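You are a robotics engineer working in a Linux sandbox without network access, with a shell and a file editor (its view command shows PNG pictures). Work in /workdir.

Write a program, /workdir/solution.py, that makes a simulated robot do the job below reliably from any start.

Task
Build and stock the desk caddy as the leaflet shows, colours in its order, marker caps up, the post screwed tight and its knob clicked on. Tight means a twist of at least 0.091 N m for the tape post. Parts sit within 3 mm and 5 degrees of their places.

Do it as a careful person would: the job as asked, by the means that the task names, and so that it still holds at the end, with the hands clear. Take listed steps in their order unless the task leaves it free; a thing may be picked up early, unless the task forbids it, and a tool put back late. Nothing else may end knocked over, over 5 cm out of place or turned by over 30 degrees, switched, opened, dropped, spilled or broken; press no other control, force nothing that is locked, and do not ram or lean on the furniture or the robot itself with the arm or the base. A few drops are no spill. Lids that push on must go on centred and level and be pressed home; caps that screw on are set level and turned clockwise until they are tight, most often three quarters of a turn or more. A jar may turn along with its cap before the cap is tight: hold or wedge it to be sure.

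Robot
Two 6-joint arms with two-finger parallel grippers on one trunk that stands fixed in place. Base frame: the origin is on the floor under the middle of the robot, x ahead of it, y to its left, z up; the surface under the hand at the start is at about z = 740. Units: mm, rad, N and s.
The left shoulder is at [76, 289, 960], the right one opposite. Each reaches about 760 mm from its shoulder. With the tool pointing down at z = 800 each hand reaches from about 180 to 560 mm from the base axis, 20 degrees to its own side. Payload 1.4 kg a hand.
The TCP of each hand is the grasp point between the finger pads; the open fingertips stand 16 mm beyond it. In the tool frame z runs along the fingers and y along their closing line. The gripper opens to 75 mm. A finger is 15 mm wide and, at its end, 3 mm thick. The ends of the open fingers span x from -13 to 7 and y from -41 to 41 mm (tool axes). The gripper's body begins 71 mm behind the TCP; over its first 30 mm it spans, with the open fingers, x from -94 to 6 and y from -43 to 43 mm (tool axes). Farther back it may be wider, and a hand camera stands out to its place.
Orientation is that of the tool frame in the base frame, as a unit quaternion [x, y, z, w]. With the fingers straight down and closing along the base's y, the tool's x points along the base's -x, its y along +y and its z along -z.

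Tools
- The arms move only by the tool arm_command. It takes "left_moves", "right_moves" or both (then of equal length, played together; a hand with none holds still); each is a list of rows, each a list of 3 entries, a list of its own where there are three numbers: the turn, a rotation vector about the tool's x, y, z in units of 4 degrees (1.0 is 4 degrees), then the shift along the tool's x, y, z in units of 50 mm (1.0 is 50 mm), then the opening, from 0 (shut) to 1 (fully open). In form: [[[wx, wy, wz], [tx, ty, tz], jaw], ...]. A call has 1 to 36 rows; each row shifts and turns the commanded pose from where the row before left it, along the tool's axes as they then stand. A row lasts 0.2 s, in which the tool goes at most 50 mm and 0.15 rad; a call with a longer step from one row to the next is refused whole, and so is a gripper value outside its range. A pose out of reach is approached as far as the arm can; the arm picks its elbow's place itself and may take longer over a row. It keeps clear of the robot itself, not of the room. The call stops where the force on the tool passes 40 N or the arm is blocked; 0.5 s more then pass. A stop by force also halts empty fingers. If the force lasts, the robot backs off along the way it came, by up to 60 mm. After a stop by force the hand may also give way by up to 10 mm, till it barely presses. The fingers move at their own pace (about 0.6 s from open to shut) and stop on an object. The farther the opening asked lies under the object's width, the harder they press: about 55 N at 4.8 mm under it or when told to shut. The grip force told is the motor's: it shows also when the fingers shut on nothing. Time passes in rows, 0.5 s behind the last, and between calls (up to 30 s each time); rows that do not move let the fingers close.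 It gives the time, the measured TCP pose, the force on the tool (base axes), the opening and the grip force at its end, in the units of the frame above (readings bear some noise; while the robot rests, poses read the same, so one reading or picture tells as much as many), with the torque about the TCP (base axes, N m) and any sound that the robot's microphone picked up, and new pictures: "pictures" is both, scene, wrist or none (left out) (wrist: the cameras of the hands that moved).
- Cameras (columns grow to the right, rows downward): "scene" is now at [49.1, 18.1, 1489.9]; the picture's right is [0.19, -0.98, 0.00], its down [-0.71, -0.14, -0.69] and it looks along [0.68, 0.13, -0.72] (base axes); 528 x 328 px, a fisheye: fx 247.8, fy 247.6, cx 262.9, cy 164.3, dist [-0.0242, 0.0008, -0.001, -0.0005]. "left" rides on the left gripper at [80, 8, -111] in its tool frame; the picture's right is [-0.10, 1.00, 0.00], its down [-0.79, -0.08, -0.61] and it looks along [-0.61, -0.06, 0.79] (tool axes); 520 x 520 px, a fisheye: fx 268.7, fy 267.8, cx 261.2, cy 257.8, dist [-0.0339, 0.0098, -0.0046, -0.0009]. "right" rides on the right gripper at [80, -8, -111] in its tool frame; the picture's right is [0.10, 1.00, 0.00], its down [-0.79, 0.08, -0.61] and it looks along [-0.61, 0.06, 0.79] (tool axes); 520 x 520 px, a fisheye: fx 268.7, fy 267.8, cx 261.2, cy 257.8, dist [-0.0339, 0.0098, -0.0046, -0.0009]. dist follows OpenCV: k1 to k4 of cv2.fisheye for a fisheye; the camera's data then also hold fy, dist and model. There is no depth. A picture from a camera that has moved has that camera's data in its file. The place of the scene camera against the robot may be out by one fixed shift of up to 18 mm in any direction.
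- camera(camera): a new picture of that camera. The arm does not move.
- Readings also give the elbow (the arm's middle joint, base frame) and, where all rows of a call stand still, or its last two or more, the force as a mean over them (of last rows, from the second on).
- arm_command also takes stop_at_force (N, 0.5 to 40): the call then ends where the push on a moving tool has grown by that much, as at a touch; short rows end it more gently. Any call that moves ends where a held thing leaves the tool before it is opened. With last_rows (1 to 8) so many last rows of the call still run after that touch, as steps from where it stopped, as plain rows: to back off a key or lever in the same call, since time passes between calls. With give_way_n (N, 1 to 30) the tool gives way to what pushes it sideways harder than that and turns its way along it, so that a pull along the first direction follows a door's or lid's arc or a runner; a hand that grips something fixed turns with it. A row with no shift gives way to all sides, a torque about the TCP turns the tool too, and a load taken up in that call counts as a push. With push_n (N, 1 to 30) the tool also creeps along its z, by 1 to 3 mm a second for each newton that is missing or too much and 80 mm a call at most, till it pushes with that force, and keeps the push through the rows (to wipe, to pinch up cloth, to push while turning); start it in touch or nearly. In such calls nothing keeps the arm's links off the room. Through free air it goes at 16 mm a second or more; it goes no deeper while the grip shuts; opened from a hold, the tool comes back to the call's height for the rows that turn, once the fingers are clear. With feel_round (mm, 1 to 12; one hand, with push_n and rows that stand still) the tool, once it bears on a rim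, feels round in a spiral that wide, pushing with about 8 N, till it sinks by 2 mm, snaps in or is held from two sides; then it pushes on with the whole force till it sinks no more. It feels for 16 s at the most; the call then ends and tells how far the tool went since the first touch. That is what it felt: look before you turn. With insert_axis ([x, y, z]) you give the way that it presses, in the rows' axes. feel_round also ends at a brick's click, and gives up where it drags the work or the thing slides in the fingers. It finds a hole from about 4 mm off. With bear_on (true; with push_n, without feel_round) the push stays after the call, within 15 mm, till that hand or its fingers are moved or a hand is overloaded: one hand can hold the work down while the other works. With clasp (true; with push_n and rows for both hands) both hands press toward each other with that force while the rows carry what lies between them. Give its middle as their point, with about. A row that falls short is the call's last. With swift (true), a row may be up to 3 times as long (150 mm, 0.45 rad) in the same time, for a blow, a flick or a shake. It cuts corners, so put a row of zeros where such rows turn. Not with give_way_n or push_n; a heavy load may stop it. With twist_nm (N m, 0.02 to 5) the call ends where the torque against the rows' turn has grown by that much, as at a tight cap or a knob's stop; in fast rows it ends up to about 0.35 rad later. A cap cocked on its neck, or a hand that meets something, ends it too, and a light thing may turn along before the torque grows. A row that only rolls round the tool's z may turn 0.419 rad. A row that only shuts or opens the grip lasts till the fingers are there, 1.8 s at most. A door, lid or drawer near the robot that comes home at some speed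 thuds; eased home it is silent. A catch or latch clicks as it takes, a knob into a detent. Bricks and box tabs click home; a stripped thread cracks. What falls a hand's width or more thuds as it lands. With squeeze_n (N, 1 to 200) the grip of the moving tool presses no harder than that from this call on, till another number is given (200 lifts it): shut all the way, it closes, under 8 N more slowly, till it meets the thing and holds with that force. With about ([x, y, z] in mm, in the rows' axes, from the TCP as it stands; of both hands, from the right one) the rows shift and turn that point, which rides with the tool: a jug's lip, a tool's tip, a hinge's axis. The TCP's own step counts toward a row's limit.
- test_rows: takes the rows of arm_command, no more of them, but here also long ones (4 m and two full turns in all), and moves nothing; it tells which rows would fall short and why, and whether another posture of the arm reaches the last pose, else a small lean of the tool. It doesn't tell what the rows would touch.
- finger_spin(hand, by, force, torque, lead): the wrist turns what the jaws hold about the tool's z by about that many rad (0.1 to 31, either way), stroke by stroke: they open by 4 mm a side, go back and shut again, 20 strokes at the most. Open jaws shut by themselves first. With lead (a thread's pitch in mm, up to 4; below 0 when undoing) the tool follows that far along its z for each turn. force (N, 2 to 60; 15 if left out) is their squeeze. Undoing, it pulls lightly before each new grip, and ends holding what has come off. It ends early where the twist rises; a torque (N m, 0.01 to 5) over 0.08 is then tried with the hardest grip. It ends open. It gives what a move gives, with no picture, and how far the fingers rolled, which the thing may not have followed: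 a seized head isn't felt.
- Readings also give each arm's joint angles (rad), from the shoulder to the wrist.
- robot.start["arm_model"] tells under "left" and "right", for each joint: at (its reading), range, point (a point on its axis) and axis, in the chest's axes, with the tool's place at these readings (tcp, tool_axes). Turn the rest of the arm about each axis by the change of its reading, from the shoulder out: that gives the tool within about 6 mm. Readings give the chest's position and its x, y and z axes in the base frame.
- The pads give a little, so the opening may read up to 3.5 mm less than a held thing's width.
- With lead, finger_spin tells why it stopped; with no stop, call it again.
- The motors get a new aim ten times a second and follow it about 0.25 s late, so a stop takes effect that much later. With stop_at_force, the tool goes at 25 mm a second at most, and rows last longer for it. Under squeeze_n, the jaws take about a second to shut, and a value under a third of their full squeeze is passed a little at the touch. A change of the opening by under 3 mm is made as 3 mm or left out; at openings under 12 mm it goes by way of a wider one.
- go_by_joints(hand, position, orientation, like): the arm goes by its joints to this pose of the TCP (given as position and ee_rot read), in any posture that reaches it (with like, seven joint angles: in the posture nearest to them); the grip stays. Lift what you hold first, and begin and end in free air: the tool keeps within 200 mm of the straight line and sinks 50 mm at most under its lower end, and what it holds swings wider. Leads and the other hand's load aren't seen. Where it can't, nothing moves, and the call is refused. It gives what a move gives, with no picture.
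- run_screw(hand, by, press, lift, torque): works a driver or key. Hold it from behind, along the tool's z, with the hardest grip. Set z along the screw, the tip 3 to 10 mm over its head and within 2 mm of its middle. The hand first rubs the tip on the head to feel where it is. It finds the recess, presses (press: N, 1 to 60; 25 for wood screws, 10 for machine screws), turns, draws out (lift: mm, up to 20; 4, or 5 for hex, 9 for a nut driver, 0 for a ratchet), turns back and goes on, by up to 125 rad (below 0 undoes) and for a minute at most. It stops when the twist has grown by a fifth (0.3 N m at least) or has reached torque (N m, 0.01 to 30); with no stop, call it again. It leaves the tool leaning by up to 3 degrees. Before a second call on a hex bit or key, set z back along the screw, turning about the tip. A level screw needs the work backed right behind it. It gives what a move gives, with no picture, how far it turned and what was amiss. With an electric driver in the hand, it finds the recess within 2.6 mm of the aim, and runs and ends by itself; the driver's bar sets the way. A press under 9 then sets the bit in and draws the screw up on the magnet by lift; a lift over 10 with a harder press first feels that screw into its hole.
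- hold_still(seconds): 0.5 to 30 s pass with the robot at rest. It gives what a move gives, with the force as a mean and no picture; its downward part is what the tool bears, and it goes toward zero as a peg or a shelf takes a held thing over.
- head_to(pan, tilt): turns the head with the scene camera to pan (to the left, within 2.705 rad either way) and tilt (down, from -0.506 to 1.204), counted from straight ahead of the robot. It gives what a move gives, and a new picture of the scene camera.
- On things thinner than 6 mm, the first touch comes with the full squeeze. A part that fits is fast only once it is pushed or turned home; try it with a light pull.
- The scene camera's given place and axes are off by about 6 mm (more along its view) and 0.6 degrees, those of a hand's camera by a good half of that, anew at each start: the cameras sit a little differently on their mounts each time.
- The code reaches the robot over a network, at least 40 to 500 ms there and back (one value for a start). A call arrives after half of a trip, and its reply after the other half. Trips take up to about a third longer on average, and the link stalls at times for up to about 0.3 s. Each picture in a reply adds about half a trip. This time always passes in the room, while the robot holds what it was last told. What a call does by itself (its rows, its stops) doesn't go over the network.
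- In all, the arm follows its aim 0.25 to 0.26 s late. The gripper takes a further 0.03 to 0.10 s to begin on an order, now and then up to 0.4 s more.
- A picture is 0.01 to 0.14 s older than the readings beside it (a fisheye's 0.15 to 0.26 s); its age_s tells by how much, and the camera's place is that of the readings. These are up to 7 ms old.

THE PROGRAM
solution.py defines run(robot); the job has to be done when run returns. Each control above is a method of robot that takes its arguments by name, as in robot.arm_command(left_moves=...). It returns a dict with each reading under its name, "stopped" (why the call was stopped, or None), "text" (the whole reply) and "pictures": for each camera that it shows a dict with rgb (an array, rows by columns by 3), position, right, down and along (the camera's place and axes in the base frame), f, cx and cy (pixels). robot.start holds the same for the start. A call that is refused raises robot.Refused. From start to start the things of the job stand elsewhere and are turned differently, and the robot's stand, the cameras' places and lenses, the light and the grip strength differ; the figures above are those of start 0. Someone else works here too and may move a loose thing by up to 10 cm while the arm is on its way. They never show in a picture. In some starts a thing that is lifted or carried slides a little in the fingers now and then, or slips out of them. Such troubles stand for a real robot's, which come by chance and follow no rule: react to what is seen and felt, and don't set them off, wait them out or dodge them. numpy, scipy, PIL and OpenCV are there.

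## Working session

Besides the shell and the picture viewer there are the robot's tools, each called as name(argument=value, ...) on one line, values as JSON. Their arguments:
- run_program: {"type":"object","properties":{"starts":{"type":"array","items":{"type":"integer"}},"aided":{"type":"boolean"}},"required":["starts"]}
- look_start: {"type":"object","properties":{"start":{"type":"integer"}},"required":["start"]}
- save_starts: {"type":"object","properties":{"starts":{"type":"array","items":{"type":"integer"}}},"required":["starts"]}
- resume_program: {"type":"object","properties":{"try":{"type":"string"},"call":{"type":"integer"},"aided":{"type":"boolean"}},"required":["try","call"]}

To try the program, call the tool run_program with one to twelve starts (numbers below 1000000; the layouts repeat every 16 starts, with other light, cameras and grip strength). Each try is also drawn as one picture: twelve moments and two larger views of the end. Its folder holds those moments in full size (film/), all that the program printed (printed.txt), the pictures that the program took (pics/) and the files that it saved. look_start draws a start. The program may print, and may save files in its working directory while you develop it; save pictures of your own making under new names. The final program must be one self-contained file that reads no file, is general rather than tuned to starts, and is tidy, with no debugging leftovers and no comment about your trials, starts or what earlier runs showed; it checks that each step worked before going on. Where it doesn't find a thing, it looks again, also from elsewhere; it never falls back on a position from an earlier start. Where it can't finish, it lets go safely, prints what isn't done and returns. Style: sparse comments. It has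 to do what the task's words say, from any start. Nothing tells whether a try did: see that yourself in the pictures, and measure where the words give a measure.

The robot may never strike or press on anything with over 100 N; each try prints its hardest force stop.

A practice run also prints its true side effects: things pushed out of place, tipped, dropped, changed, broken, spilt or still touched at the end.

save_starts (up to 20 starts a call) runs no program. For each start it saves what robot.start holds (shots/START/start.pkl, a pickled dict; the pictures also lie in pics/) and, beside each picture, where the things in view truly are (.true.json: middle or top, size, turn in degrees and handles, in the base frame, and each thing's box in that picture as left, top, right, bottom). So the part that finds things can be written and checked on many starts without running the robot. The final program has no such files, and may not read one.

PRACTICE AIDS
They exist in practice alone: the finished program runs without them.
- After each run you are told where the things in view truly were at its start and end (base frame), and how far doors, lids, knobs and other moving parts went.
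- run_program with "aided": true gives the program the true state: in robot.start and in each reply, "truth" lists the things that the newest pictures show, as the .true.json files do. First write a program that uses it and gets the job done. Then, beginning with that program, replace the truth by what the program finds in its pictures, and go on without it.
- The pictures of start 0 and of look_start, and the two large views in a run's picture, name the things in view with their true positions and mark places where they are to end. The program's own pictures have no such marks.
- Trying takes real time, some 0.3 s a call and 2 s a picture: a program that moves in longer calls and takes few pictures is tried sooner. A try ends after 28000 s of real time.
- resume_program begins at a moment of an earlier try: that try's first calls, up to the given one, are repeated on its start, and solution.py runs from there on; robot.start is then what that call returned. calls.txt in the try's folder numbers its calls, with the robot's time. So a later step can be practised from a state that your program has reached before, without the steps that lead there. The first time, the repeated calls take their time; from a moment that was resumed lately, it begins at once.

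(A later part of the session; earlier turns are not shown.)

run_program(starts=[480,481,482,483,484,485,486,487,488,489,490,491])

```text
start 480: the program ran to its end; ended at 1611 s after 772 calls; force stops 0; side effects: none; picture: runs/068_start480/film.png
truly, at the start (base frame, mm): caddy base middle [405.0, -30.0, 753.0], turned -88.0 degrees; long caddy wall middle [249.0, -31.0, 772.0], turned -103.0 degrees; long caddy wall middle [290.0, -40.0, 772.0], turned -103.0 degrees; caddy cross wall middle [461.0, 276.0, 777.0], turned -4.0 degrees; caddy cross wall middle [459.0, 238.0, 777.0], turned -4.0 degrees; caddy cross wall middle [456.0, 200.0, 777.0], turned -4.0 degrees; caddy cross wall middle [454.0, 162.0, 777.0], turned -4.0 degrees; marker plate middle [402.0, 345.0, 748.0], turned 175.0 degrees; red felt marker middle [480.0, -366.0, 805.0], turned -90.0 degrees; blue felt marker middle [480.0, -274.0, 805.0], turned -90.0 degrees; green felt marker middle [480.0, -320.0, 805.0], turned -90.0 degrees; yellow memo block middle [327.0, -243.0, 779.0], turned 116.0 degrees; pink memo block middle [298.0, 149.0, 779.0], turned -121.0 degrees; purple tape roll middle [396.0, -462.0, 747.0], turned 147.0 degrees; orange tape roll middle [396.0, -242.0, 747.0], turned -128.0 degrees; black tape roll middle [314.0, -467.0, 747.0], turned 156.0 degrees
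truly, at the end (base frame, mm): caddy base middle [402.0, -33.0, 753.0], turned -89.0 degrees; long caddy wall middle [427.0, 5.0, 775.0], turned -89.0 degrees; long caddy wall middle [377.0, 4.0, 775.0], turned -89.0 degrees; caddy cross wall middle [403.0, -77.0, 787.0], turned 0.0 degrees; caddy cross wall middle [402.0, 28.0, 787.0], turned 1.0 degrees; caddy cross wall middle [402.0, 57.0, 787.0], turned 1.0 degrees; caddy cross wall middle [401.0, 86.0, 787.0], turned 1.0 degrees; marker plate middle [402.0, -25.0, 806.0], turned 91.0 degrees; red felt marker middle [402.0, 7.0, 815.0], turned 1.0 degrees; blue felt marker middle [402.0, -24.0, 815.0], turned 46.0 degrees; green felt marker middle [402.0, -57.0, 816.0], turned -29.0 degrees; yellow memo block middle [401.0, 70.0, 793.0], turned -89.0 degrees; pink memo block middle [402.0, 42.0, 793.0], turned 91.0 degrees; purple tape roll middle [403.0, -140.0, 761.0], turned 131.0 degrees; orange tape roll middle [403.0, -140.0, 776.0], turned 127.0 degrees; black tape roll middle [403.0, -139.0, 791.0], turned 112.0 degrees
The caddy is built and stocked.

start 481: the program ran to its end; ended at 1754 s after 794 calls; force stops 0; side effects: none; picture: runs/068_start481/film.png
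truly, at the start (base frame, mm): caddy base middle [481.0, 1.0, 753.0], turned -80.0 degrees; long caddy wall middle [297.0, -19.0, 772.0], turned -94.0 degrees; long caddy wall middle [339.0, -22.0, 772.0], turned -94.0 degrees; caddy cross wall middle [566.0, 337.0, 777.0], turned -3.0 degrees; caddy cross wall middle [564.0, 299.0, 777.0], turned -3.0 degrees; caddy cross wall middle [562.0, 261.0, 777.0], turned -3.0 degrees; caddy cross wall middle [560.0, 224.0, 777.0], turned -3.0 degrees; marker plate middle [412.0, 301.0, 748.0], turned -134.0 degrees; red felt marker middle [580.0, -332.0, 805.0], turned -83.0 degrees; blue felt marker middle [569.0, -241.0, 805.0], turned -83.0 degrees; green felt marker middle [574.0, -287.0, 805.0], turned -83.0 degrees; yellow memo block middle [359.0, 166.0, 779.0], turned 26.0 degrees; pink memo block middle [533.0, 424.0, 779.0], turned -16.0 degrees; purple tape roll middle [317.0, -311.0, 747.0], turned 131.0 degrees; orange tape roll middle [372.0, -419.0, 747.0], turned 98.0 degrees; black tape roll middle [410.0, -351.0, 747.0], turned -91.0 degrees
truly, at the end (base frame, mm): caddy base middle [479.0, -2.0, 753.0], turned -81.0 degrees; long caddy wall middle [449.0, 31.0, 775.0], turned -81.0 degrees; long caddy wall middle [498.0, 39.0, 775.0], turned -81.0 degrees; caddy cross wall middle [461.0, 116.0, 787.0], turned 9.0 degrees; caddy cross wall middle [465.0, 87.0, 787.0], turned 9.0 degrees; caddy cross wall middle [470.0, 59.0, 787.0], turned 9.0 degrees; caddy cross wall middle [486.0, -46.0, 787.0], turned 9.0 degrees; marker plate middle [477.0, 5.0, 806.0], turned 99.0 degrees; red felt marker middle [473.0, 37.0, 815.0], turned -6.0 degrees; blue felt marker middle [478.0, 6.0, 816.0], turned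 -6.0 degrees; green felt marker middle [482.0, -26.0, 816.0], turned -49.0 degrees; yellow memo block middle [462.0, 103.0, 793.0], turned -81.0 degrees; pink memo block middle [467.0, 74.0, 793.0], turned -81.0 degrees; purple tape roll middle [494.0, -107.0, 761.0], turned 49.0 degrees; orange tape roll middle [495.0, -107.0, 776.0], turned 16.0 degrees; black tape roll middle [495.0, -106.0, 791.0], turned -174.0 degrees
The caddy is built and stocked.

start 482: the program ran to its end; ended at 1717 s after 815 calls; force stops 0; side effects: none; picture: runs/068_start482/film.png
truly, at the start (base frame, mm): caddy base middle [425.0, -135.0, 753.0], turned -87.0 degrees; long caddy wall middle [258.0, -142.0, 772.0], turned -106.0 degrees; long caddy wall middle [299.0, -154.0, 772.0], turned -106.0 degrees; caddy cross wall middle [443.0, 231.0, 777.0], turned -2.0 degrees; caddy cross wall middle [441.0, 193.0, 777.0], turned -2.0 degrees; caddy cross wall middle [439.0, 155.0, 777.0], turned -2.0 degrees; caddy cross wall middle [438.0, 117.0, 777.0], turned -2.0 degrees; marker plate middle [264.0, 151.0, 748.0], turned 106.0 degrees; red felt marker middle [438.0, -428.0, 805.0], turned -93.0 degrees; blue felt marker middle [443.0, -336.0, 805.0], turned -93.0 degrees; green felt marker middle [440.0, -382.0, 805.0], turned -93.0 degrees; yellow memo block middle [268.0, 318.0, 779.0], turned 156.0 degrees; pink memo block middle [536.0, 304.0, 779.0], turned 8.0 degrees; purple tape roll middle [210.0, -386.0, 747.0], turned -43.0 degrees; orange tape roll middle [281.0, -314.0, 747.0], turned 179.0 degrees; black tape roll middle [300.0, -515.0, 747.0], turned -139.0 degrees
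truly, at the end (base frame, mm): caddy base middle [422.0, -136.0, 753.0], turned -88.0 degrees; long caddy wall middle [446.0, -98.0, 776.0], turned -88.0 degrees; long caddy wall middle [396.0, -100.0, 775.0], turned -88.0 degrees; caddy cross wall middle [424.0, -180.0, 787.0], turned -178.0 degrees; caddy cross wall middle [420.0, -75.0, 787.0], turned 2.0 degrees; caddy cross wall middle [419.0, -46.0, 787.0], turned 2.0 degrees; caddy cross wall middle [418.0, -17.0, 787.0], turned 2.0 degrees; marker plate middle [423.0, -129.0, 806.0], turned 92.0 degrees; red felt marker middle [421.0, -96.0, 815.0], turned 78.0 degrees; blue felt marker middle [423.0, -129.0, 815.0], turned -88.0 degrees; green felt marker middle [424.0, -161.0, 815.0], turned 92.0 degrees; yellow memo block middle [419.0, -32.0, 793.0], turned 92.0 degrees; pink memo block middle [419.0, -60.0, 793.0], turned -88.0 degrees; purple tape roll middle [427.0, -242.0, 761.0], turned -58.0 degrees; orange tape roll middle [427.0, -242.0, 776.0], turned -165.0 degrees; black tape roll middle [426.0, -242.0, 791.0], turned -137.0 degrees
The caddy is built and stocked.

start 483: the program ran to its end; ended at 1741 s after 851 calls; force stops 0; side effects: none; picture: runs/068_start483/film.png
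truly, at the start (base frame, mm): caddy base middle [529.0, 76.0, 753.0], turned -104.0 degrees; long caddy wall middle [336.0, 41.0, 772.0], turned -72.0 degrees; long caddy wall middle [376.0, 54.0, 772.0], turned -72.0 degrees; caddy cross wall middle [494.0, 394.0, 777.0], turned 7.0 degrees; caddy cross wall middle [498.0, 357.0, 777.0], turned 7.0 degrees; caddy cross wall middle [503.0, 319.0, 777.0], turned 7.0 degrees; caddy cross wall middle [507.0, 281.0, 777.0], turned 7.0 degrees; marker plate middle [375.0, 381.0, 748.0], turned -77.0 degrees; red felt marker middle [558.0, -209.0, 805.0], turned -93.0 degrees; blue felt marker middle [563.0, -117.0, 805.0], turned -93.0 degrees; green felt marker middle [561.0, -163.0, 805.0], turned -93.0 degrees; yellow memo block middle [542.0, 464.0, 779.0], turned 6.0 degrees; pink memo block middle [390.0, 278.0, 779.0], turned -154.0 degrees; purple tape roll middle [476.0, -136.0, 747.0], turned 105.0 degrees; orange tape roll middle [379.0, -117.0, 747.0], turned 34.0 degrees; black tape roll middle [544.0, -336.0, 747.0], turned -42.0 degrees
truly, at the end (base frame, mm): caddy base middle [530.0, 77.0, 753.0], turned -106.0 degrees; long caddy wall middle [564.0, 106.0, 775.0], turned -106.0 degrees; long caddy wall middle [516.0, 120.0, 776.0], turned -106.0 degrees; caddy cross wall middle [517.0, 34.0, 787.0], turned -16.0 degrees; caddy cross wall middle [547.0, 136.0, 787.0], turned -16.0 degrees; caddy cross wall middle [555.0, 163.0, 787.0], turned -16.0 degrees; caddy cross wall middle [563.0, 191.0, 787.0], turned -16.0 degrees; marker plate middle [531.0, 84.0, 806.0], turned -106.0 degrees; red felt marker middle [540.0, 115.0, 815.0], turned -106.0 degrees; blue felt marker middle [531.0, 84.0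, 815.0], turned -121.0 degrees; green felt marker middle [521.0, 53.0, 816.0], turned -121.0 degrees; yellow memo block middle [558.0, 177.0, 793.0], turned -106.0 degrees; pink memo block middle [550.0, 150.0, 793.0], turned -106.0 degrees; purple tape roll middle [500.0, -25.0, 761.0], turned 133.0 degrees; orange tape roll middle [501.0, -25.0, 776.0], turned 46.0 degrees; black tape roll middle [500.0, -24.0, 791.0], turned -14.0 degrees
The caddy is built and stocked.

start 484: the program ran to its end; ended at 1754 s after 814 calls; force stops 0; side effects: none; picture: runs/068_start484/film.png
truly, at the start (base frame, mm): caddy base middle [473.0, 23.0, 753.0], turned -76.0 degrees; long caddy wall middle [305.0, 50.0, 772.0], turned -84.0 degrees; long caddy wall middle [346.0, 55.0, 772.0], turned -84.0 degrees; caddy cross wall middle [499.0, 388.0, 777.0], turned 4.0 degrees; caddy cross wall middle [502.0, 350.0, 777.0], turned 4.0 degrees; caddy cross wall middle [505.0, 312.0, 777.0], turned 4.0 degrees; caddy cross wall middle [507.0, 275.0, 777.0], turned 4.0 degrees; marker plate middle [329.0, 331.0, 748.0], turned -155.0 degrees; red felt marker middle [499.0, -262.0, 805.0], turned -97.0 degrees; blue felt marker middle [511.0, -171.0, 805.0], turned -97.0 degrees; green felt marker middle [505.0, -216.0, 805.0], turned -97.0 degrees; yellow memo block middle [600.0, 333.0, 779.0], turned 58.0 degrees; pink memo block middle [323.0, 201.0, 779.0], turned 88.0 degrees; purple tape roll middle [724.0, -217.0, 747.0], turned 99.0 degrees; orange tape roll middle [375.0, -244.0, 747.0], turned -53.0 degrees; black tape roll middle [275.0, -138.0, 747.0], turned -121.0 degrees
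truly, at the end (base frame, mm): caddy base middle [468.0, 19.0, 753.0], turned -79.0 degrees; long caddy wall middle [485.0, 60.0, 775.0], turned -79.0 degrees; long caddy wall middle [436.0, 50.0, 776.0], turned -79.0 degrees; caddy cross wall middle [444.0, 136.0, 787.0], turned 11.0 degrees; caddy cross wall middle [450.0, 107.0, 787.0], turned 11.0 degrees; caddy cross wall middle [455.0, 79.0, 787.0], turned 11.0 degrees; caddy cross wall middle [476.0, -25.0, 787.0], turned 11.0 degrees; marker plate middle [466.0, 26.0, 806.0], turned 102.0 degrees; red felt marker middle [459.0, 57.0, 815.0], turned -139.0 degrees; blue felt marker middle [465.0, 26.0, 815.0], turned -139.0 degrees; green felt marker middle [472.0, -5.0, 816.0], turned -139.0 degrees; yellow memo block middle [445.0, 123.0, 793.0], turned -79.0 degrees; pink memo block middle [453.0, 92.0, 793.0], turned 101.0 degrees; purple tape roll middle [489.0, -85.0, 761.0], turned 153.0 degrees; orange tape roll middle [489.0, -85.0, 776.0], turned 2.0 degrees; black tape roll middle [489.0, -85.0, 791.0], turned -38.0 degrees
The caddy is built and stocked.

start 485: the program ran to its end; ended at 1686 s after 818 calls; force stops 0; side effects: none; picture: runs/068_start485/film.png
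truly, at the start (base frame, mm): caddy base middle [487.0, 33.0, 753.0], turned -83.0 degrees; long caddy wall middle [317.0, 101.0, 772.0], turned -96.0 degrees; long caddy wall middle [359.0, 96.0, 772.0], turned -96.0 degrees; caddy cross wall middle [560.0, 366.0, 777.0], turned 10.0 degrees; caddy cross wall middle [566.0, 328.0, 777.0], turned 10.0 degrees; caddy cross wall middle [573.0, 291.0, 777.0], turned 10.0 degrees; caddy cross wall middle [579.0, 254.0, 777.0], turned 10.0 degrees; marker plate middle [389.0, 292.0, 748.0], turned 51.0 degrees; red felt marker middle [411.0, -251.0, 805.0], turned -103.0 degrees; blue felt marker middle [432.0, -161.0, 805.0], turned -103.0 degrees; green felt marker middle [422.0, -206.0, 805.0], turned -103.0 degrees; yellow memo block middle [298.0, 263.0, 779.0], turned 20.0 degrees; pink memo block middle [323.0, 394.0, 779.0], turned 65.0 degrees; purple tape roll middle [397.0, -329.0, 747.0], turned 179.0 degrees; orange tape roll middle [590.0, -306.0, 747.0], turned 111.0 degrees; black tape roll middle [315.0, -243.0, 747.0], turned -81.0 degrees
truly, at the end (base frame, mm): caddy base middle [487.0, 33.0, 753.0], turned -84.0 degrees; long caddy wall middle [507.0, 73.0, 775.0], turned -83.0 degrees; long caddy wall middle [457.0, 68.0, 775.0], turned -83.0 degrees; caddy cross wall middle [473.0, 151.0, 787.0], turned 7.0 degrees; caddy cross wall middle [476.0, 123.0, 787.0], turned 7.0 degrees; caddy cross wall middle [479.0, 94.0, 787.0], turned 7.0 degrees; caddy cross wall middle [491.0, -11.0, 787.0], turned 7.0 degrees; marker plate middle [485.0, 43.0, 806.0], turned -83.0 degrees; red felt marker middle [481.0, 74.0, 816.0], turned -158.0 degrees; blue felt marker middle [485.0, 42.0, 816.0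], turned 179.0 degrees; green felt marker middle [489.0, 10.0, 816.0], turned -143.0 degrees; yellow memo block middle [475.0, 136.0, 793.0], turned -83.0 degrees; pink memo block middle [478.0, 109.0, 793.0], turned -83.0 degrees; purple tape roll middle [498.0, -73.0, 761.0], turned 158.0 degrees; orange tape roll middle [498.0, -72.0, 776.0], turned 122.0 degrees; black tape roll middle [498.0, -72.0, 791.0], turned 119.0 degrees
The caddy is built and stocked.

start 486: the program ran to its end; ended at 1528 s after 805 calls; force stops 0; side effects: none; picture: runs/068_start486/film.png
truly, at the start (base frame, mm): caddy base middle [485.0, 99.0, 753.0], turned -83.0 degrees; long caddy wall middle [290.0, 134.0, 772.0], turned -79.0 degrees; long caddy wall middle [331.0, 142.0, 772.0], turned -79.0 degrees; caddy cross wall middle [414.0, 409.0, 777.0], turned 27.0 degrees; caddy cross wall middle [431.0, 375.0, 777.0], turned 27.0 degrees; caddy cross wall middle [448.0, 341.0, 777.0], turned 27.0 degrees; caddy cross wall middle [466.0, 307.0, 777.0], turned 27.0 degrees; marker plate middle [290.0, 461.0, 748.0], turned -31.0 degrees; red felt marker middle [530.0, -216.0, 805.0], turned -90.0 degrees; blue felt marker middle [530.0, -124.0, 805.0], turned -90.0 degrees; green felt marker middle [530.0, -170.0, 805.0], turned -90.0 degrees; yellow memo block middle [310.0, 306.0, 779.0], turned -141.0 degrees; pink memo block middle [636.0, 432.0, 779.0], turned -93.0 degrees; purple tape roll middle [354.0, -86.0, 747.0], turned 179.0 degrees; orange tape roll middle [281.0, -94.0, 747.0], turned 48.0 degrees; black tape roll middle [656.0, -209.0, 747.0], turned -94.0 degrees
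truly, at the end (base frame, mm): caddy base middle [488.0, 94.0, 753.0], turned -85.0 degrees; long caddy wall middle [460.0, 129.0, 775.0], turned -85.0 degrees; caddy cross wall middle [492.0, 50.0, 787.0], turned 5.0 degrees; caddy cross wall middle [483.0, 155.0, 787.0], turned 5.0 degrees; caddy cross wall middle [481.0, 184.0, 787.0], turned 5.0 degrees; caddy cross wall middle [478.0, 213.0, 787.0], turned 5.0 degrees; marker plate middle [488.0, 102.0, 806.0], turned -85.0 degrees; red felt marker middle [485.0, 134.0, 815.0], turned 6.0 degrees; blue felt marker middle [488.0, 103.0, 815.0], turned -145.0 degrees; green felt marker middle [490.0, 70.0, 816.0], turned -130.0 degrees; yellow memo block middle [479.0, 197.0, 793.0], turned -85.0 degrees; pink memo block middle [480.0, 170.0, 793.0], turned -85.0 degrees; purple tape roll middle [497.0, -11.0, 761.0], turned -176.0 degrees; orange tape roll middle [498.0, -11.0, 776.0], turned -9.0 degrees; black tape roll middle [498.0, -11.0, 791.0], turned -87.0 degrees; white tape roll middle [498.0, -11.0, 806.0], turned -125.0 degrees
The caddy is built and stocked.

start 487: the program ran to its end; ended at 1729 s after 851 calls; force stops 0; side effects: none; picture: runs/068_start487/film.png
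truly, at the start (base frame, mm): caddy base middle [544.0, -81.0, 753.0], turned -87.0 degrees; long caddy wall middle [367.0, 44.0, 772.0], turned -98.0 degrees; long caddy wall middle [409.0, 38.0, 772.0], turned -98.0 degrees; caddy cross wall middle [549.0, 266.0, 777.0], turned -3.0 degrees; caddy cross wall middle [547.0, 228.0, 777.0], turned -3.0 degrees; caddy cross wall middle [545.0, 190.0, 777.0], turned -3.0 degrees; caddy cross wall middle [544.0, 152.0, 777.0], turned -3.0 degrees; marker plate middle [647.0, 325.0, 748.0], turned 90.0 degrees; red felt marker middle [551.0, -367.0, 805.0], turned -78.0 degrees; blue felt marker middle [532.0, -277.0, 805.0], turned -78.0 degrees; green felt marker middle [542.0, -322.0, 805.0], turned -78.0 degrees; yellow memo block middle [455.0, 193.0, 779.0], turned 136.0 degrees; pink memo block middle [305.0, 233.0, 779.0], turned -168.0 degrees; purple tape roll middle [313.0, -372.0, 747.0], turned 59.0 degrees; orange tape roll middle [426.0, -177.0, 747.0], turned -135.0 degrees; black tape roll middle [355.0, -293.0, 747.0], turned 63.0 degrees
truly, at the end (base frame, mm): caddy base middle [543.0, -79.0, 753.0], turned -88.0 degrees; long caddy wall middle [566.0, -40.0, 775.0], turned -88.0 degrees; long caddy wall middle [516.0, -42.0, 775.0], turned -88.0 degrees; caddy cross wall middle [538.0, 40.0, 787.0], turned 2.0 degrees; caddy cross wall middle [539.0, 11.0, 787.0], turned 2.0 degrees; caddy cross wall middle [540.0, -18.0, 787.0], turned 2.0 degrees; caddy cross wall middle [544.0, -123.0, 787.0], turned -178.0 degrees; marker plate middle [543.0, -71.0, 806.0], turned -87.0 degrees; red felt marker middle [541.0, -38.0, 816.0], turned 32.0 degrees; blue felt marker middle [542.0, -70.0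, 816.0], turned -13.0 degrees; green felt marker middle [544.0, -103.0, 816.0], turned -13.0 degrees; yellow memo block middle [539.0, 26.0, 793.0], turned 93.0 degrees; pink memo block middle [540.0, -4.0, 793.0], turned 92.0 degrees; purple tape roll middle [548.0, -185.0, 761.0], turned -19.0 degrees; orange tape roll middle [548.0, -185.0, 776.0], turned -178.0 degrees; black tape roll middle [548.0, -185.0, 791.0], turned -177.0 degrees
The caddy is built and stocked.

start 488: the program ran to its end; ended at 1839 s after 788 calls; force stops 0; side effects: none; picture: runs/068_start488/film.png
truly, at the start (base frame, mm): caddy base middle [421.0, -34.0, 753.0], turned -95.0 degrees; long caddy wall middle [214.0, 20.0, 772.0], turned -88.0 degrees; long caddy wall middle [256.0, 22.0, 772.0], turned -88.0 degrees; caddy cross wall middle [455.0, 337.0, 777.0], turned 0.0 degrees; caddy cross wall middle [455.0, 299.0, 777.0], turned 0.0 degrees; caddy cross wall middle [455.0, 261.0, 777.0], turned 0.0 degrees; caddy cross wall middle [455.0, 223.0, 777.0], turned 0.0 degrees; marker plate middle [334.0, 339.0, 748.0], turned -119.0 degrees; red felt marker middle [450.0, -307.0, 805.0], turned -61.0 degrees; blue felt marker middle [406.0, -226.0, 805.0], turned -61.0 degrees; green felt marker middle [428.0, -266.0, 805.0], turned -61.0 degrees; yellow memo block middle [462.0, 153.0, 779.0], turned 74.0 degrees; pink memo block middle [326.0, 234.0, 779.0], turned 129.0 degrees; purple tape roll middle [300.0, -345.0, 747.0], turned -26.0 degrees; orange tape roll middle [234.0, -218.0, 747.0], turned 55.0 degrees; black tape roll middle [420.0, -396.0, 747.0], turned -134.0 degrees
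truly, at the end (base frame, mm): caddy base middle [420.0, -36.0, 753.0], turned -96.0 degrees; long caddy wall middle [400.0, 5.0, 775.0], turned -96.0 degrees; long caddy wall middle [449.0, -1.0, 775.0], turned -96.0 degrees; caddy cross wall middle [433.0, 83.0, 787.0], turned -6.0 degrees; caddy cross wall middle [430.0, 54.0, 787.0], turned -6.0 degrees; caddy cross wall middle [427.0, 26.0, 787.0], turned -6.0 degrees; caddy cross wall middle [416.0, -80.0, 787.0], turned -6.0 degrees; marker plate middle [421.0, -27.0, 806.0], turned 85.0 degrees; red felt marker middle [424.0, 5.0, 815.0], turned 70.0 degrees; blue felt marker middle [421.0, -27.0, 816.0], turned 85.0 degrees; green felt marker middle [418.0, -59.0, 816.0], turned 84.0 degrees; yellow memo block middle [431.0, 68.0, 793.0], turned -96.0 degrees; pink memo block middle [429.0, 39.0, 793.0], turned 84.0 degrees; purple tape roll middle [409.0, -142.0, 761.0], turned -33.0 degrees; orange tape roll middle [409.0, -141.0, 776.0], turned -25.0 degrees; black tape roll middle [410.0, -141.0, 791.0], turned -124.0 degrees
The caddy is built and stocked.

start 489: the program ran to its end; ended at 1702 s after 803 calls; force stops 0; side effects: none; picture: runs/068_start489/film.png
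truly, at the start (base frame, mm): caddy base middle [493.0, 114.0, 753.0], turned -85.0 degrees; long caddy wall middle [310.0, 95.0, 772.0], turned -108.0 degrees; long caddy wall middle [350.0, 82.0, 772.0], turned -108.0 degrees; caddy cross wall middle [554.0, 414.0, 777.0], turned 15.0 degrees; caddy cross wall middle [564.0, 378.0, 777.0], turned 15.0 degrees; caddy cross wall middle [573.0, 341.0, 777.0], turned 15.0 degrees; caddy cross wall middle [583.0, 304.0, 777.0], turned 15.0 degrees; marker plate middle [351.0, 409.0, 748.0], turned -107.0 degrees; red felt marker middle [496.0, -246.0, 805.0], turned -101.0 degrees; blue felt marker middle [513.0, -156.0, 805.0], turned -101.0 degrees; green felt marker middle [505.0, -201.0, 805.0], turned -101.0 degrees; yellow memo block middle [280.0, 234.0, 779.0], turned 56.0 degrees; pink memo block middle [406.0, 296.0, 779.0], turned -2.0 degrees; purple tape roll middle [264.0, -151.0, 747.0], turned 111.0 degrees; orange tape roll middle [298.0, -239.0, 747.0], turned -26.0 degrees; black tape roll middle [333.0, -105.0, 747.0], turned 96.0 degrees
truly, at the end (base frame, mm): caddy base middle [506.0, 107.0, 753.0], turned -86.0 degrees; long caddy wall middle [479.0, 142.0, 775.0], turned -86.0 degrees; caddy cross wall middle [498.0, 225.0, 787.0], turned 4.0 degrees; caddy cross wall middle [500.0, 196.0, 787.0], turned 4.0 degrees; caddy cross wall middle [502.0, 167.0, 787.0], turned 4.0 degrees; caddy cross wall middle [509.0, 62.0, 787.0], turned 4.0 degrees; marker plate middle [506.0, 114.0, 806.0], turned 94.0 degrees; red felt marker middle [504.0, 146.0, 815.0], turned -131.0 degrees; blue felt marker middle [506.0, 113.0, 815.0], turned -131.0 degrees; green felt marker middle [508.0,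 82.0, 816.0], turned -146.0 degrees; yellow memo block middle [499.0, 211.0, 793.0], turned 94.0 degrees; pink memo block middle [501.0, 182.0, 793.0], turned 94.0 degrees; purple tape roll middle [513.0, 0.0, 761.0], turned 41.0 degrees; orange tape roll middle [514.0, 1.0, 776.0], turned -70.0 degrees; black tape roll middle [514.0, 1.0, 791.0], turned 75.0 degrees; white tape roll middle [514.0, 1.0, 806.0], turned 143.0 degrees
The caddy is built and stocked.

start 490: the program ran to its end; ended at 1505 s after 793 calls; force stops 0; side effects: none; picture: runs/068_start490/film.png
truly, at the start (base frame, mm): caddy base middle [437.0, 44.0, 753.0], turned 84.0 degrees; long caddy wall middle [268.0, 89.0, 772.0], turned -97.0 degrees; long caddy wall middle [310.0, 83.0, 772.0], turned -97.0 degrees; caddy cross wall middle [461.0, 385.0, 777.0], turned 4.0 degrees; caddy cross wall middle [464.0, 347.0, 777.0], turned 4.0 degrees; caddy cross wall middle [466.0, 309.0, 777.0], turned 4.0 degrees; caddy cross wall middle [469.0, 271.0, 777.0], turned 4.0 degrees; marker plate middle [254.0, 288.0, 748.0], turned 47.0 degrees; red felt marker middle [426.0, -323.0, 805.0], turned -90.0 degrees; blue felt marker middle [425.0, -231.0, 805.0], turned -90.0 degrees; green felt marker middle [425.0, -277.0, 805.0], turned -90.0 degrees; yellow memo block middle [191.0, 102.0, 779.0], turned 175.0 degrees; pink memo block middle [295.0, 414.0, 779.0], turned -31.0 degrees; purple tape roll middle [341.0, -228.0, 747.0], turned 69.0 degrees; orange tape roll middle [328.0, -92.0, 747.0], turned 122.0 degrees; black tape roll middle [509.0, -352.0, 747.0], turned 114.0 degrees
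truly, at the end (base frame, mm): caddy base middle [429.0, 49.0, 753.0], turned 82.0 degrees; long caddy wall middle [449.0, 8.0, 775.0], turned 82.0 degrees; long caddy wall middle [400.0, 15.0, 775.0], turned 82.0 degrees; caddy cross wall middle [436.0, 93.0, 787.0], turned -8.0 degrees; caddy cross wall middle [422.0, -12.0, 787.0], turned -8.0 degrees; caddy cross wall middle [418.0, -40.0, 787.0], turned -8.0 degrees; caddy cross wall middle [414.0, -69.0, 787.0], turned -8.0 degrees; marker plate middle [428.0, 41.0, 806.0], turned -97.0 degrees; red felt marker middle [425.0, 9.0, 815.0], turned -143.0 degrees; blue felt marker middle [429.0, 41.0, 816.0], turned -98.0 degrees; green felt marker middle [432.0, 72.0, 815.0], turned -127.0 degrees; yellow memo block middle [415.0, -55.0, 793.0], turned -98.0 degrees; pink memo block middle [420.0, -25.0, 793.0], turned -98.0 degrees; purple tape roll middle [444.0, 153.0, 761.0], turned 14.0 degrees; orange tape roll middle [445.0, 154.0, 776.0], turned -97.0 degrees; black tape roll middle [445.0, 154.0, 791.0], turned 104.0 degrees
The caddy is built and stocked.

start 491: the program ran to its end; ended at 1524 s after 837 calls; force stops 0; side effects: none; picture: runs/068_start491/film.png
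truly, at the start (base frame, mm): caddy base middle [534.0, -22.0, 753.0], turned -93.0 degrees; long caddy wall middle [359.0, 13.0, 772.0], turned -100.0 degrees; long caddy wall middle [400.0, 5.0, 772.0], turned -100.0 degrees; caddy cross wall middle [581.0, 320.0, 777.0], turned -9.0 degrees; caddy cross wall middle [575.0, 283.0, 777.0], turned -9.0 degrees; caddy cross wall middle [569.0, 245.0, 777.0], turned -9.0 degrees; caddy cross wall middle [563.0, 207.0, 777.0], turned -9.0 degrees; marker plate middle [413.0, 336.0, 748.0], turned -29.0 degrees; red felt marker middle [544.0, -382.0, 805.0], turned -88.0 degrees; blue felt marker middle [541.0, -290.0, 805.0], turned -88.0 degrees; green felt marker middle [543.0, -336.0, 805.0], turned -88.0 degrees; yellow memo block middle [361.0, 223.0, 779.0], turned 83.0 degrees; pink memo block middle [301.0, 333.0, 779.0], turned 121.0 degrees; purple tape roll middle [462.0, -374.0, 747.0], turned -65.0 degrees; orange tape roll middle [315.0, -313.0, 747.0], turned 59.0 degrees; black tape roll middle [320.0, -436.0, 747.0], turned 131.0 degrees
truly, at the end (base frame, mm): caddy base middle [530.0, -25.0, 753.0], turned -96.0 degrees; long caddy wall middle [559.0, 10.0, 775.0], turned -96.0 degrees; long caddy wall middle [509.0, 15.0, 775.0], turned -96.0 degrees; caddy cross wall middle [542.0, 94.0, 787.0], turned -6.0 degrees; caddy cross wall middle [539.0, 65.0, 787.0], turned -5.0 degrees; caddy cross wall middle [536.0, 36.0, 787.0], turned -5.0 degrees; caddy cross wall middle [526.0, -69.0, 787.0], turned -5.0 degrees; marker plate middle [531.0, -16.0, 806.0], turned 85.0 degrees; red felt marker middle [534.0, 16.0, 815.0], turned 9.0 degrees; blue felt marker middle [531.0, -16.0, 816.0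], turned -21.0 degrees; green felt marker middle [528.0, -48.0, 816.0], turned -6.0 degrees; yellow memo block middle [540.0, 79.0, 793.0], turned 85.0 degrees; pink memo block middle [538.0, 51.0, 793.0], turned 85.0 degrees; purple tape roll middle [519.0, -131.0, 761.0], turned 122.0 degrees; orange tape roll middle [520.0, -130.0, 776.0], turned -24.0 degrees; black tape roll middle [520.0, -130.0, 791.0], turned 50.0 degrees
The caddy is built and stocked.
```

```bash
cd /workdir; cat dev/err.py; cat dev/ends2.py; head -2 tmp/ends63.txt
cat > tmp/ends68.txt <<'EOF'
480:402 -33 -89|427 5 377 4|403 -77 402 28 402 57 401 86|402 -25|402 7 402 -24 402 -57|401 70 402 42|403 -140 403 -140 403 -139
481:479 -2 -81|449 31 498 39|461 116 465 87 470 59 486 -46|477 5|473 37 478 6 482 -26|462 103 467 74|494 -107 495 -107 495 -106
482:422 -136 -88|446 -98 396 -100|424 -180 420 -75 419 -46 418 -17|423 -129|421 -96 423 -129 424 -161|419 -32 419 -60|427 -242 427 -242 426 -242
483:530 77 -106|564 106 516 120|517 34 547 136 555 163 563 191|531 84|540 115 531 84 521 53|558 177 550 150|500 -25 501 -25 500 -24
484:468 19 -79|485 60 436 50|444 136 450 107 455 79 476 -25|466 26|459 57 465 26 472 -5|445 123 453 92|489 -85 489 -85 489 -85
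485:487 33 -84|507 73 457 68|473 151 476 123 479 94 491 -11|485 43|481 74 485 42 489 10|475 136 478 109|498 -73 498 -72 498 -72
486:488 94 -85|460 129|492 50 483 155 481 184 478 213|488 102|485 134 488 103 490 70|479 197 480 170|497 -11 498 -11 498 -11 498 -11
487:543 -79 -88|566 -40 516 -42|538 40 539 11 540 -18 544 -123|543 -71|541 -38 542 -70 544 -103|539 26 540 -4|548 -185 548 -185 548 -185
488:420 -36 -96|400 5 449 -1|433 83 430 54 427 26 416 -80|421 -27|424 5 421 -27 418 -59|431 68 429 39|409 -142 409 -141 410 -141
489:506 107 -86|479 142|498 225 500 196 502 167 509 62|506 114|504 146 506 113 508 82|499 211 501 182|513 0 514 1 514 1 514 1
490:429 49 82|449 8 400 15|436 93 422 -12 418 -40 414 -69|428 41|425 9 429 41 432 72|415 -55 420 -25|444 153 445 154 445 154
491:530 -25 -96|559 10 509 15|542 94 539 65 536 36 526 -69|531 -16|534 16 531 -16 528 -48|540 79 538 51|519 -131 520 -130 520 -130
EOF
```

```text
import numpy as np,sys
G=-37.3; S=np.array((-81.7,-52.6,-23.6,81.7))+G; PX=(S[2]+S[3])/2
W=[[(G,25),(G,-25)],[(s,0) for s in S],[(PX,0)],[(PX+h,0) for h in(-32,0,32)],[((S[0]+S[1])/2,0),((S[1]+S[2])/2,0)],[(106.5,0)]]
A=[]
for line in open(sys.argv[1]):
    s,t=line.split(':'); g=[np.array(p.split(),float) for p in t.split('|')]; b=g[0]
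    def errs(yaw):
        a=np.radians(yaw); R=np.array([[np.cos(a),-np.sin(a)],[np.sin(a),np.cos(a)]]); out=[]
        for p,w in zip(g[1:],W):
            d=((p.reshape(-1,2)-b[:2])@R)[:,None]-np.array(w); k=np.linalg.norm(d,axis=-1).argmin(1); out.append(d[np.arange(len(d)),k][np.argsort(k,kind='stable')])
        return out
    yaw=min(b[2]+np.linspace(-.5,.5,11),key=lambda y:sum((e**2).sum() for i,e in enumerate(errs(y)) if i in(0,1,5)))
    e=errs(yaw); f=lambda E:' '.join('(%4.1f %4.1f)'%tuple(v) for v in E)
    print(s,'cross x',' '.join('%4.1f'%v for v in e[1][:,0]),'| plate',f(e[2]),'| mk',f(e[3]),'| memo',f(e[4]),'| worst %.1f'%max(np.linalg.norm(E,axis=1).max() for E in e))
    A.append(np.r_[e[1],e[2],e[3],e[4],e[5].mean(0)[None]])
A=np.array(A); np.set_printoptions(precision=1,suppress=True,linewidth=200); print('cross x4, plate, markers x3, memos x2, rolls\nmean',A.mean(0).T,'\nsd',A.std(0).T,sep='\n')
# python dev/ends2.py RUN FILE: the last three pictures of each try, aimed at the caddy
import sys,re
src=open('/workdir/dev/ends.py').read(); exec(src[:src.index('starts=')])
rows=[(int(l.split(':')[0]),list(map(float,l.split(':')[1].split('|')[0].split()))) for l in open(sys.argv[2])]
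W=Image.new('RGB',(4*440,250*((len(rows)+1)//2)))
for j,(s,b) in enumerate(rows):
    fs=sorted(glob.glob(f'/workdir/runs/{sys.argv[1]}_start{s}/pics/*.png'),key=lambda f:int(f.split('/')[-1].split('_')[0]))[-3:]
    a=np.radians(b[2]); post=np.array([b[0]+106*np.cos(a),b[1]+106*np.sin(a),800])
    fs.sort(key=lambda f:np.linalg.norm(np.array(json.load(open(f[:-4]+'.json'))['position'])-post))
    for i,f in enumerate((fs[0],fs[2])):
        at=(440*(i+2*(j%2)),250*(j//2)); W.paste(Image.fromarray(view(f,(b[0],b[1],805),(175,100),(440,250))),at); ImageDraw.Draw(W).text((at[0]+4,at[1]+4),f'{s} {f.split("/")[-1]}',fill='red')
W.save('/workdir/tmp/a.png')
468:468 19 -79|485 61 436 51|444 136 450 108 456 79 477 -24|466 28|460 59 466 27 472 -3|447 123 453 93|489 -85 489 -85 489 -84
469:487 32 -84|507 72 458 66|474 150 477 121 480 92 492 -13|485 39|481 71 485 39 489 7|475 136 478 107|498 -74 499 -74 499 -73
```

```bash
cd /workdir; python dev/err.py tmp/ends68.txt; python dev/ends2.py 068 tmp/ends68.txt; for s in 480 481 482 483 484 485 486 487 488 489 490 491; do echo "== $s"; cat runs/068_start$s/printed.txt | head -5; grep -i -c "stopped\|thud\|left the tool" runs/068_start$s/calls.txt; done; head -5 runs/068_start480/calls.txt | cut -c1-250
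```

```text
480 cross x -0.0 -0.1 -0.1 -0.4 | plate ( 0.3  0.1) | mk ( 0.3  0.3) (-0.7  0.1) ( 0.2 -0.2) | memo ( 1.4 -0.1) ( 0.4  0.7) | worst 1.4
481 cross x -0.4 -0.2 -0.8  0.2 | plate ( 1.0 -0.9) | mk ( 0.8 -0.1) ( 0.2  0.2) ( 0.4 -0.6) | memo (-1.9 -1.1) (-1.5 -0.5) | worst 2.2
482 cross x -0.1 -0.1 -0.1 -0.4 | plate ( 1.3  1.3) | mk ( 0.2  0.5) ( 1.3  1.3) ( 1.3  1.0) | memo ( 0.4  1.0) (-0.7 -0.1) | worst 1.8
483 cross x  0.3  0.3 -0.5  0.5 | plate ( 1.2 -1.0) | mk ( 1.0 -1.0) ( 1.2 -1.0) ( 1.8 -1.9) | memo ( 0.6 -1.0) (-0.3 -1.2) | worst 2.7
484 cross x -0.4  0.1 -0.5  0.3 | plate ( 1.0 -0.6) | mk ( 1.2 -1.2) ( 0.8 -1.5) ( 0.6 -0.9) | memo (-2.0 -1.8) ( 0.9 -0.1) | worst 2.7
485 cross x  0.2 -0.8 -0.6 -0.2 | plate (-1.9 -0.9) | mk (-1.2 -1.4) (-0.9 -1.0) (-0.7 -0.6) | memo ( 0.8 -0.4) (-1.1 -0.5) | worst 2.1
486 cross x -0.4 -0.4 -0.3 -0.2 | plate ( 0.3  0.7) | mk ( 0.1  0.6) (-0.7  0.8) ( 0.3 -0.1) | memo ( 1.1  0.2) (-1.0 -1.2) | worst 1.6
487 cross x -0.1 -0.2 -0.2 -0.4 | plate ( 0.3  0.3) | mk (-0.8 -0.2) (-0.8 -0.6) ( 0.3 -0.0) | memo (-0.6  0.6) ( 0.3  0.3) | worst 1.0
488 cross x -0.7 -0.7 -1.5 -0.2 | plate (-0.8  0.1) | mk (-0.9 -0.3) (-0.8  0.1) (-0.7  0.4) | memo (-0.1  0.1) (-0.1  1.1) | worst 1.6
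489 cross x  0.7  0.7  0.8  0.7 | plate ( 1.3  0.5) | mk ( 1.2  0.7) ( 2.3  0.4) ( 1.3  0.3) | memo ( 0.2  0.3) ( 0.2  0.2) | worst 2.3
490 cross x  0.1  0.2 -0.5  0.1 | plate ( 0.2 -0.1) | mk ( 0.1 -1.5) ( 0.3 -1.1) (-0.6  0.2) | memo (-0.5 -0.4) ( 0.9 -1.3) | worst 1.5
491 cross x -0.6 -0.5 -0.4 -0.2 | plate (-0.8  0.1) | mk (-0.9 -0.1) (-0.8  0.1) (-0.7  0.3) | memo (-0.0 -0.4) (-1.0  0.4) | worst 1.1
cross x4, plate, markers x3, memos x2, rolls
mean
[[-0.1 -0.1 -0.4 -0.   0.3  0.1  0.1  0.3 -0.1 -0.3 -0.5]
 [-0.   0.  -0.1 -0.2 -0.  -0.3 -0.2 -0.2 -0.3 -0.2 -0. ]]

sd
[[0.4 0.4 0.5 0.4 1.  0.8 1.  0.8 1.  0.8 0.3]
 [0.5 0.7 0.6 0.6 0.7 0.8 0.8 0.7 0.7 0.7 0.5]]
== 480
The caddy is built and stocked.
0
== 481
The caddy is built and stocked.
0
== 482
The caddy is built and stocked.
0
== 483
The caddy is built and stocked.
0
== 484
The caddy is built and stocked.
0
== 485
The caddy is built and stocked.
0
== 486
The caddy is built and stocked.
0
== 487
The caddy is built and stocked.
0
== 488
The caddy is built and stocked.
0
== 489
The caddy is built and stocked.
0
== 490
The caddy is built and stocked.
0
== 491
The caddy is built and stocked.
0
1 0.9 s go_by_joints
2 5.3 s arm_command
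3 6.3 s go_by_joints
4 9.7 s arm_command
5 11.2 s head_to
```

View /workdir/tmp/a.png

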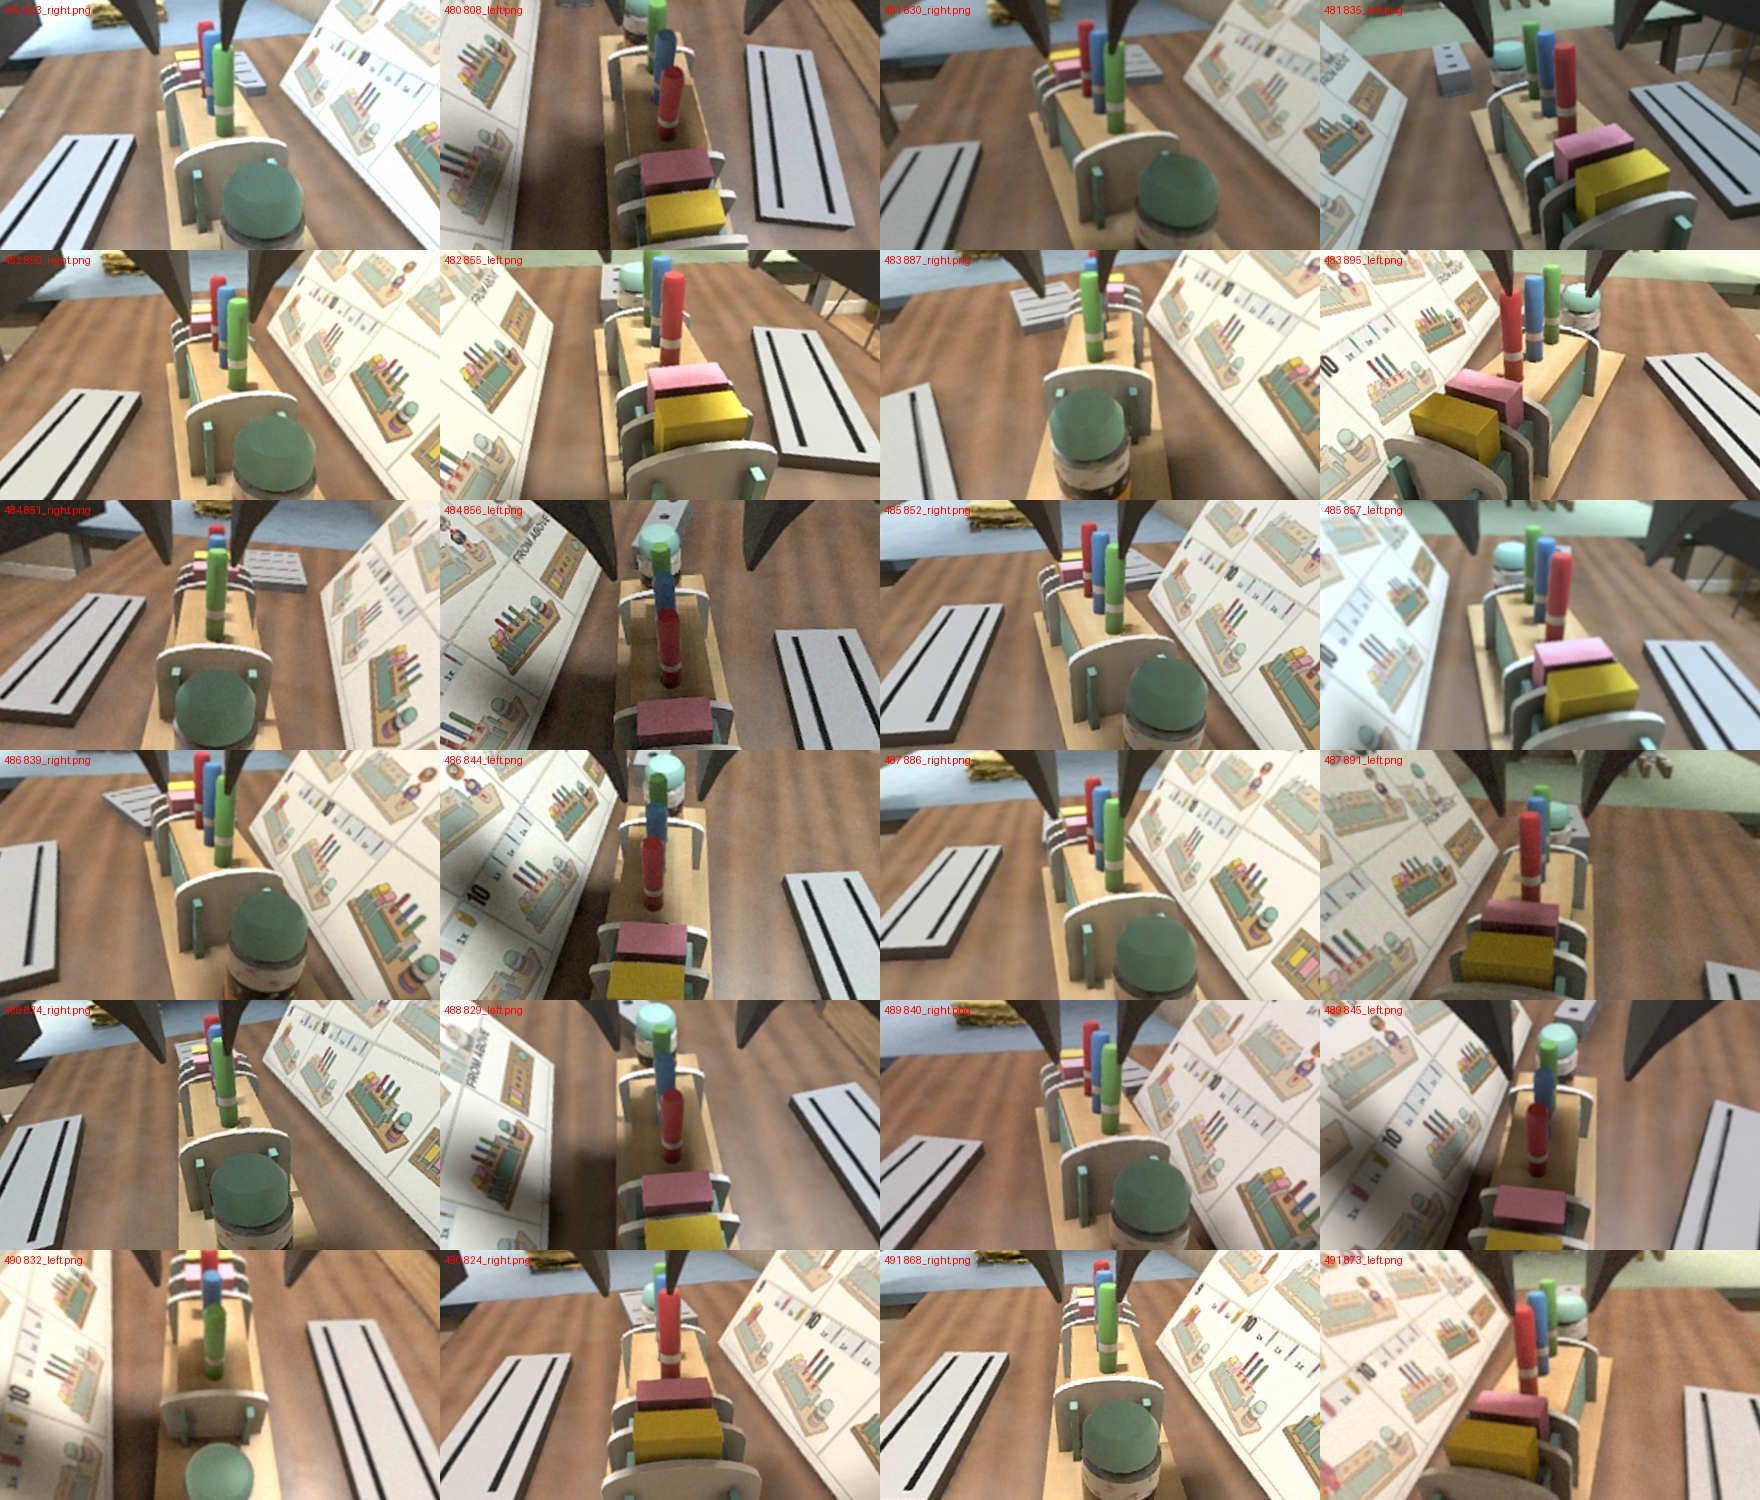

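```bash
cd /workdir; for s in 480 481 482 483 484 485 486 487 488 489 490 491; do echo "$s scene pictures: $(ls runs/068_start$s/pics/*scene*.png | wc -l)  wrist: $(ls runs/068_start$s/pics/*left*.png runs/068_start$s/pics/*right*.png | wc -l)"; done; ls runs/068_start480; md5sum solution.py
```

```text
480 scene pictures: 20  wrist: 154
481 scene pictures: 20  wrist: 158
482 scene pictures: 20  wrist: 162
483 scene pictures: 20  wrist: 162
484 scene pictures: 20  wrist: 164
485 scene pictures: 24  wrist: 157
486 scene pictures: 22  wrist: 155
487 scene pictures: 20  wrist: 170
488 scene pictures: 20  wrist: 159
489 scene pictures: 20  wrist: 153
490 scene pictures: 20  wrist: 154
491 scene pictures: 20  wrist: 161
calls.txt
film
film.png
pics
printed.txt
solution.py
2f2f07b420eb367003b71d00224f64fa  solution.py
```

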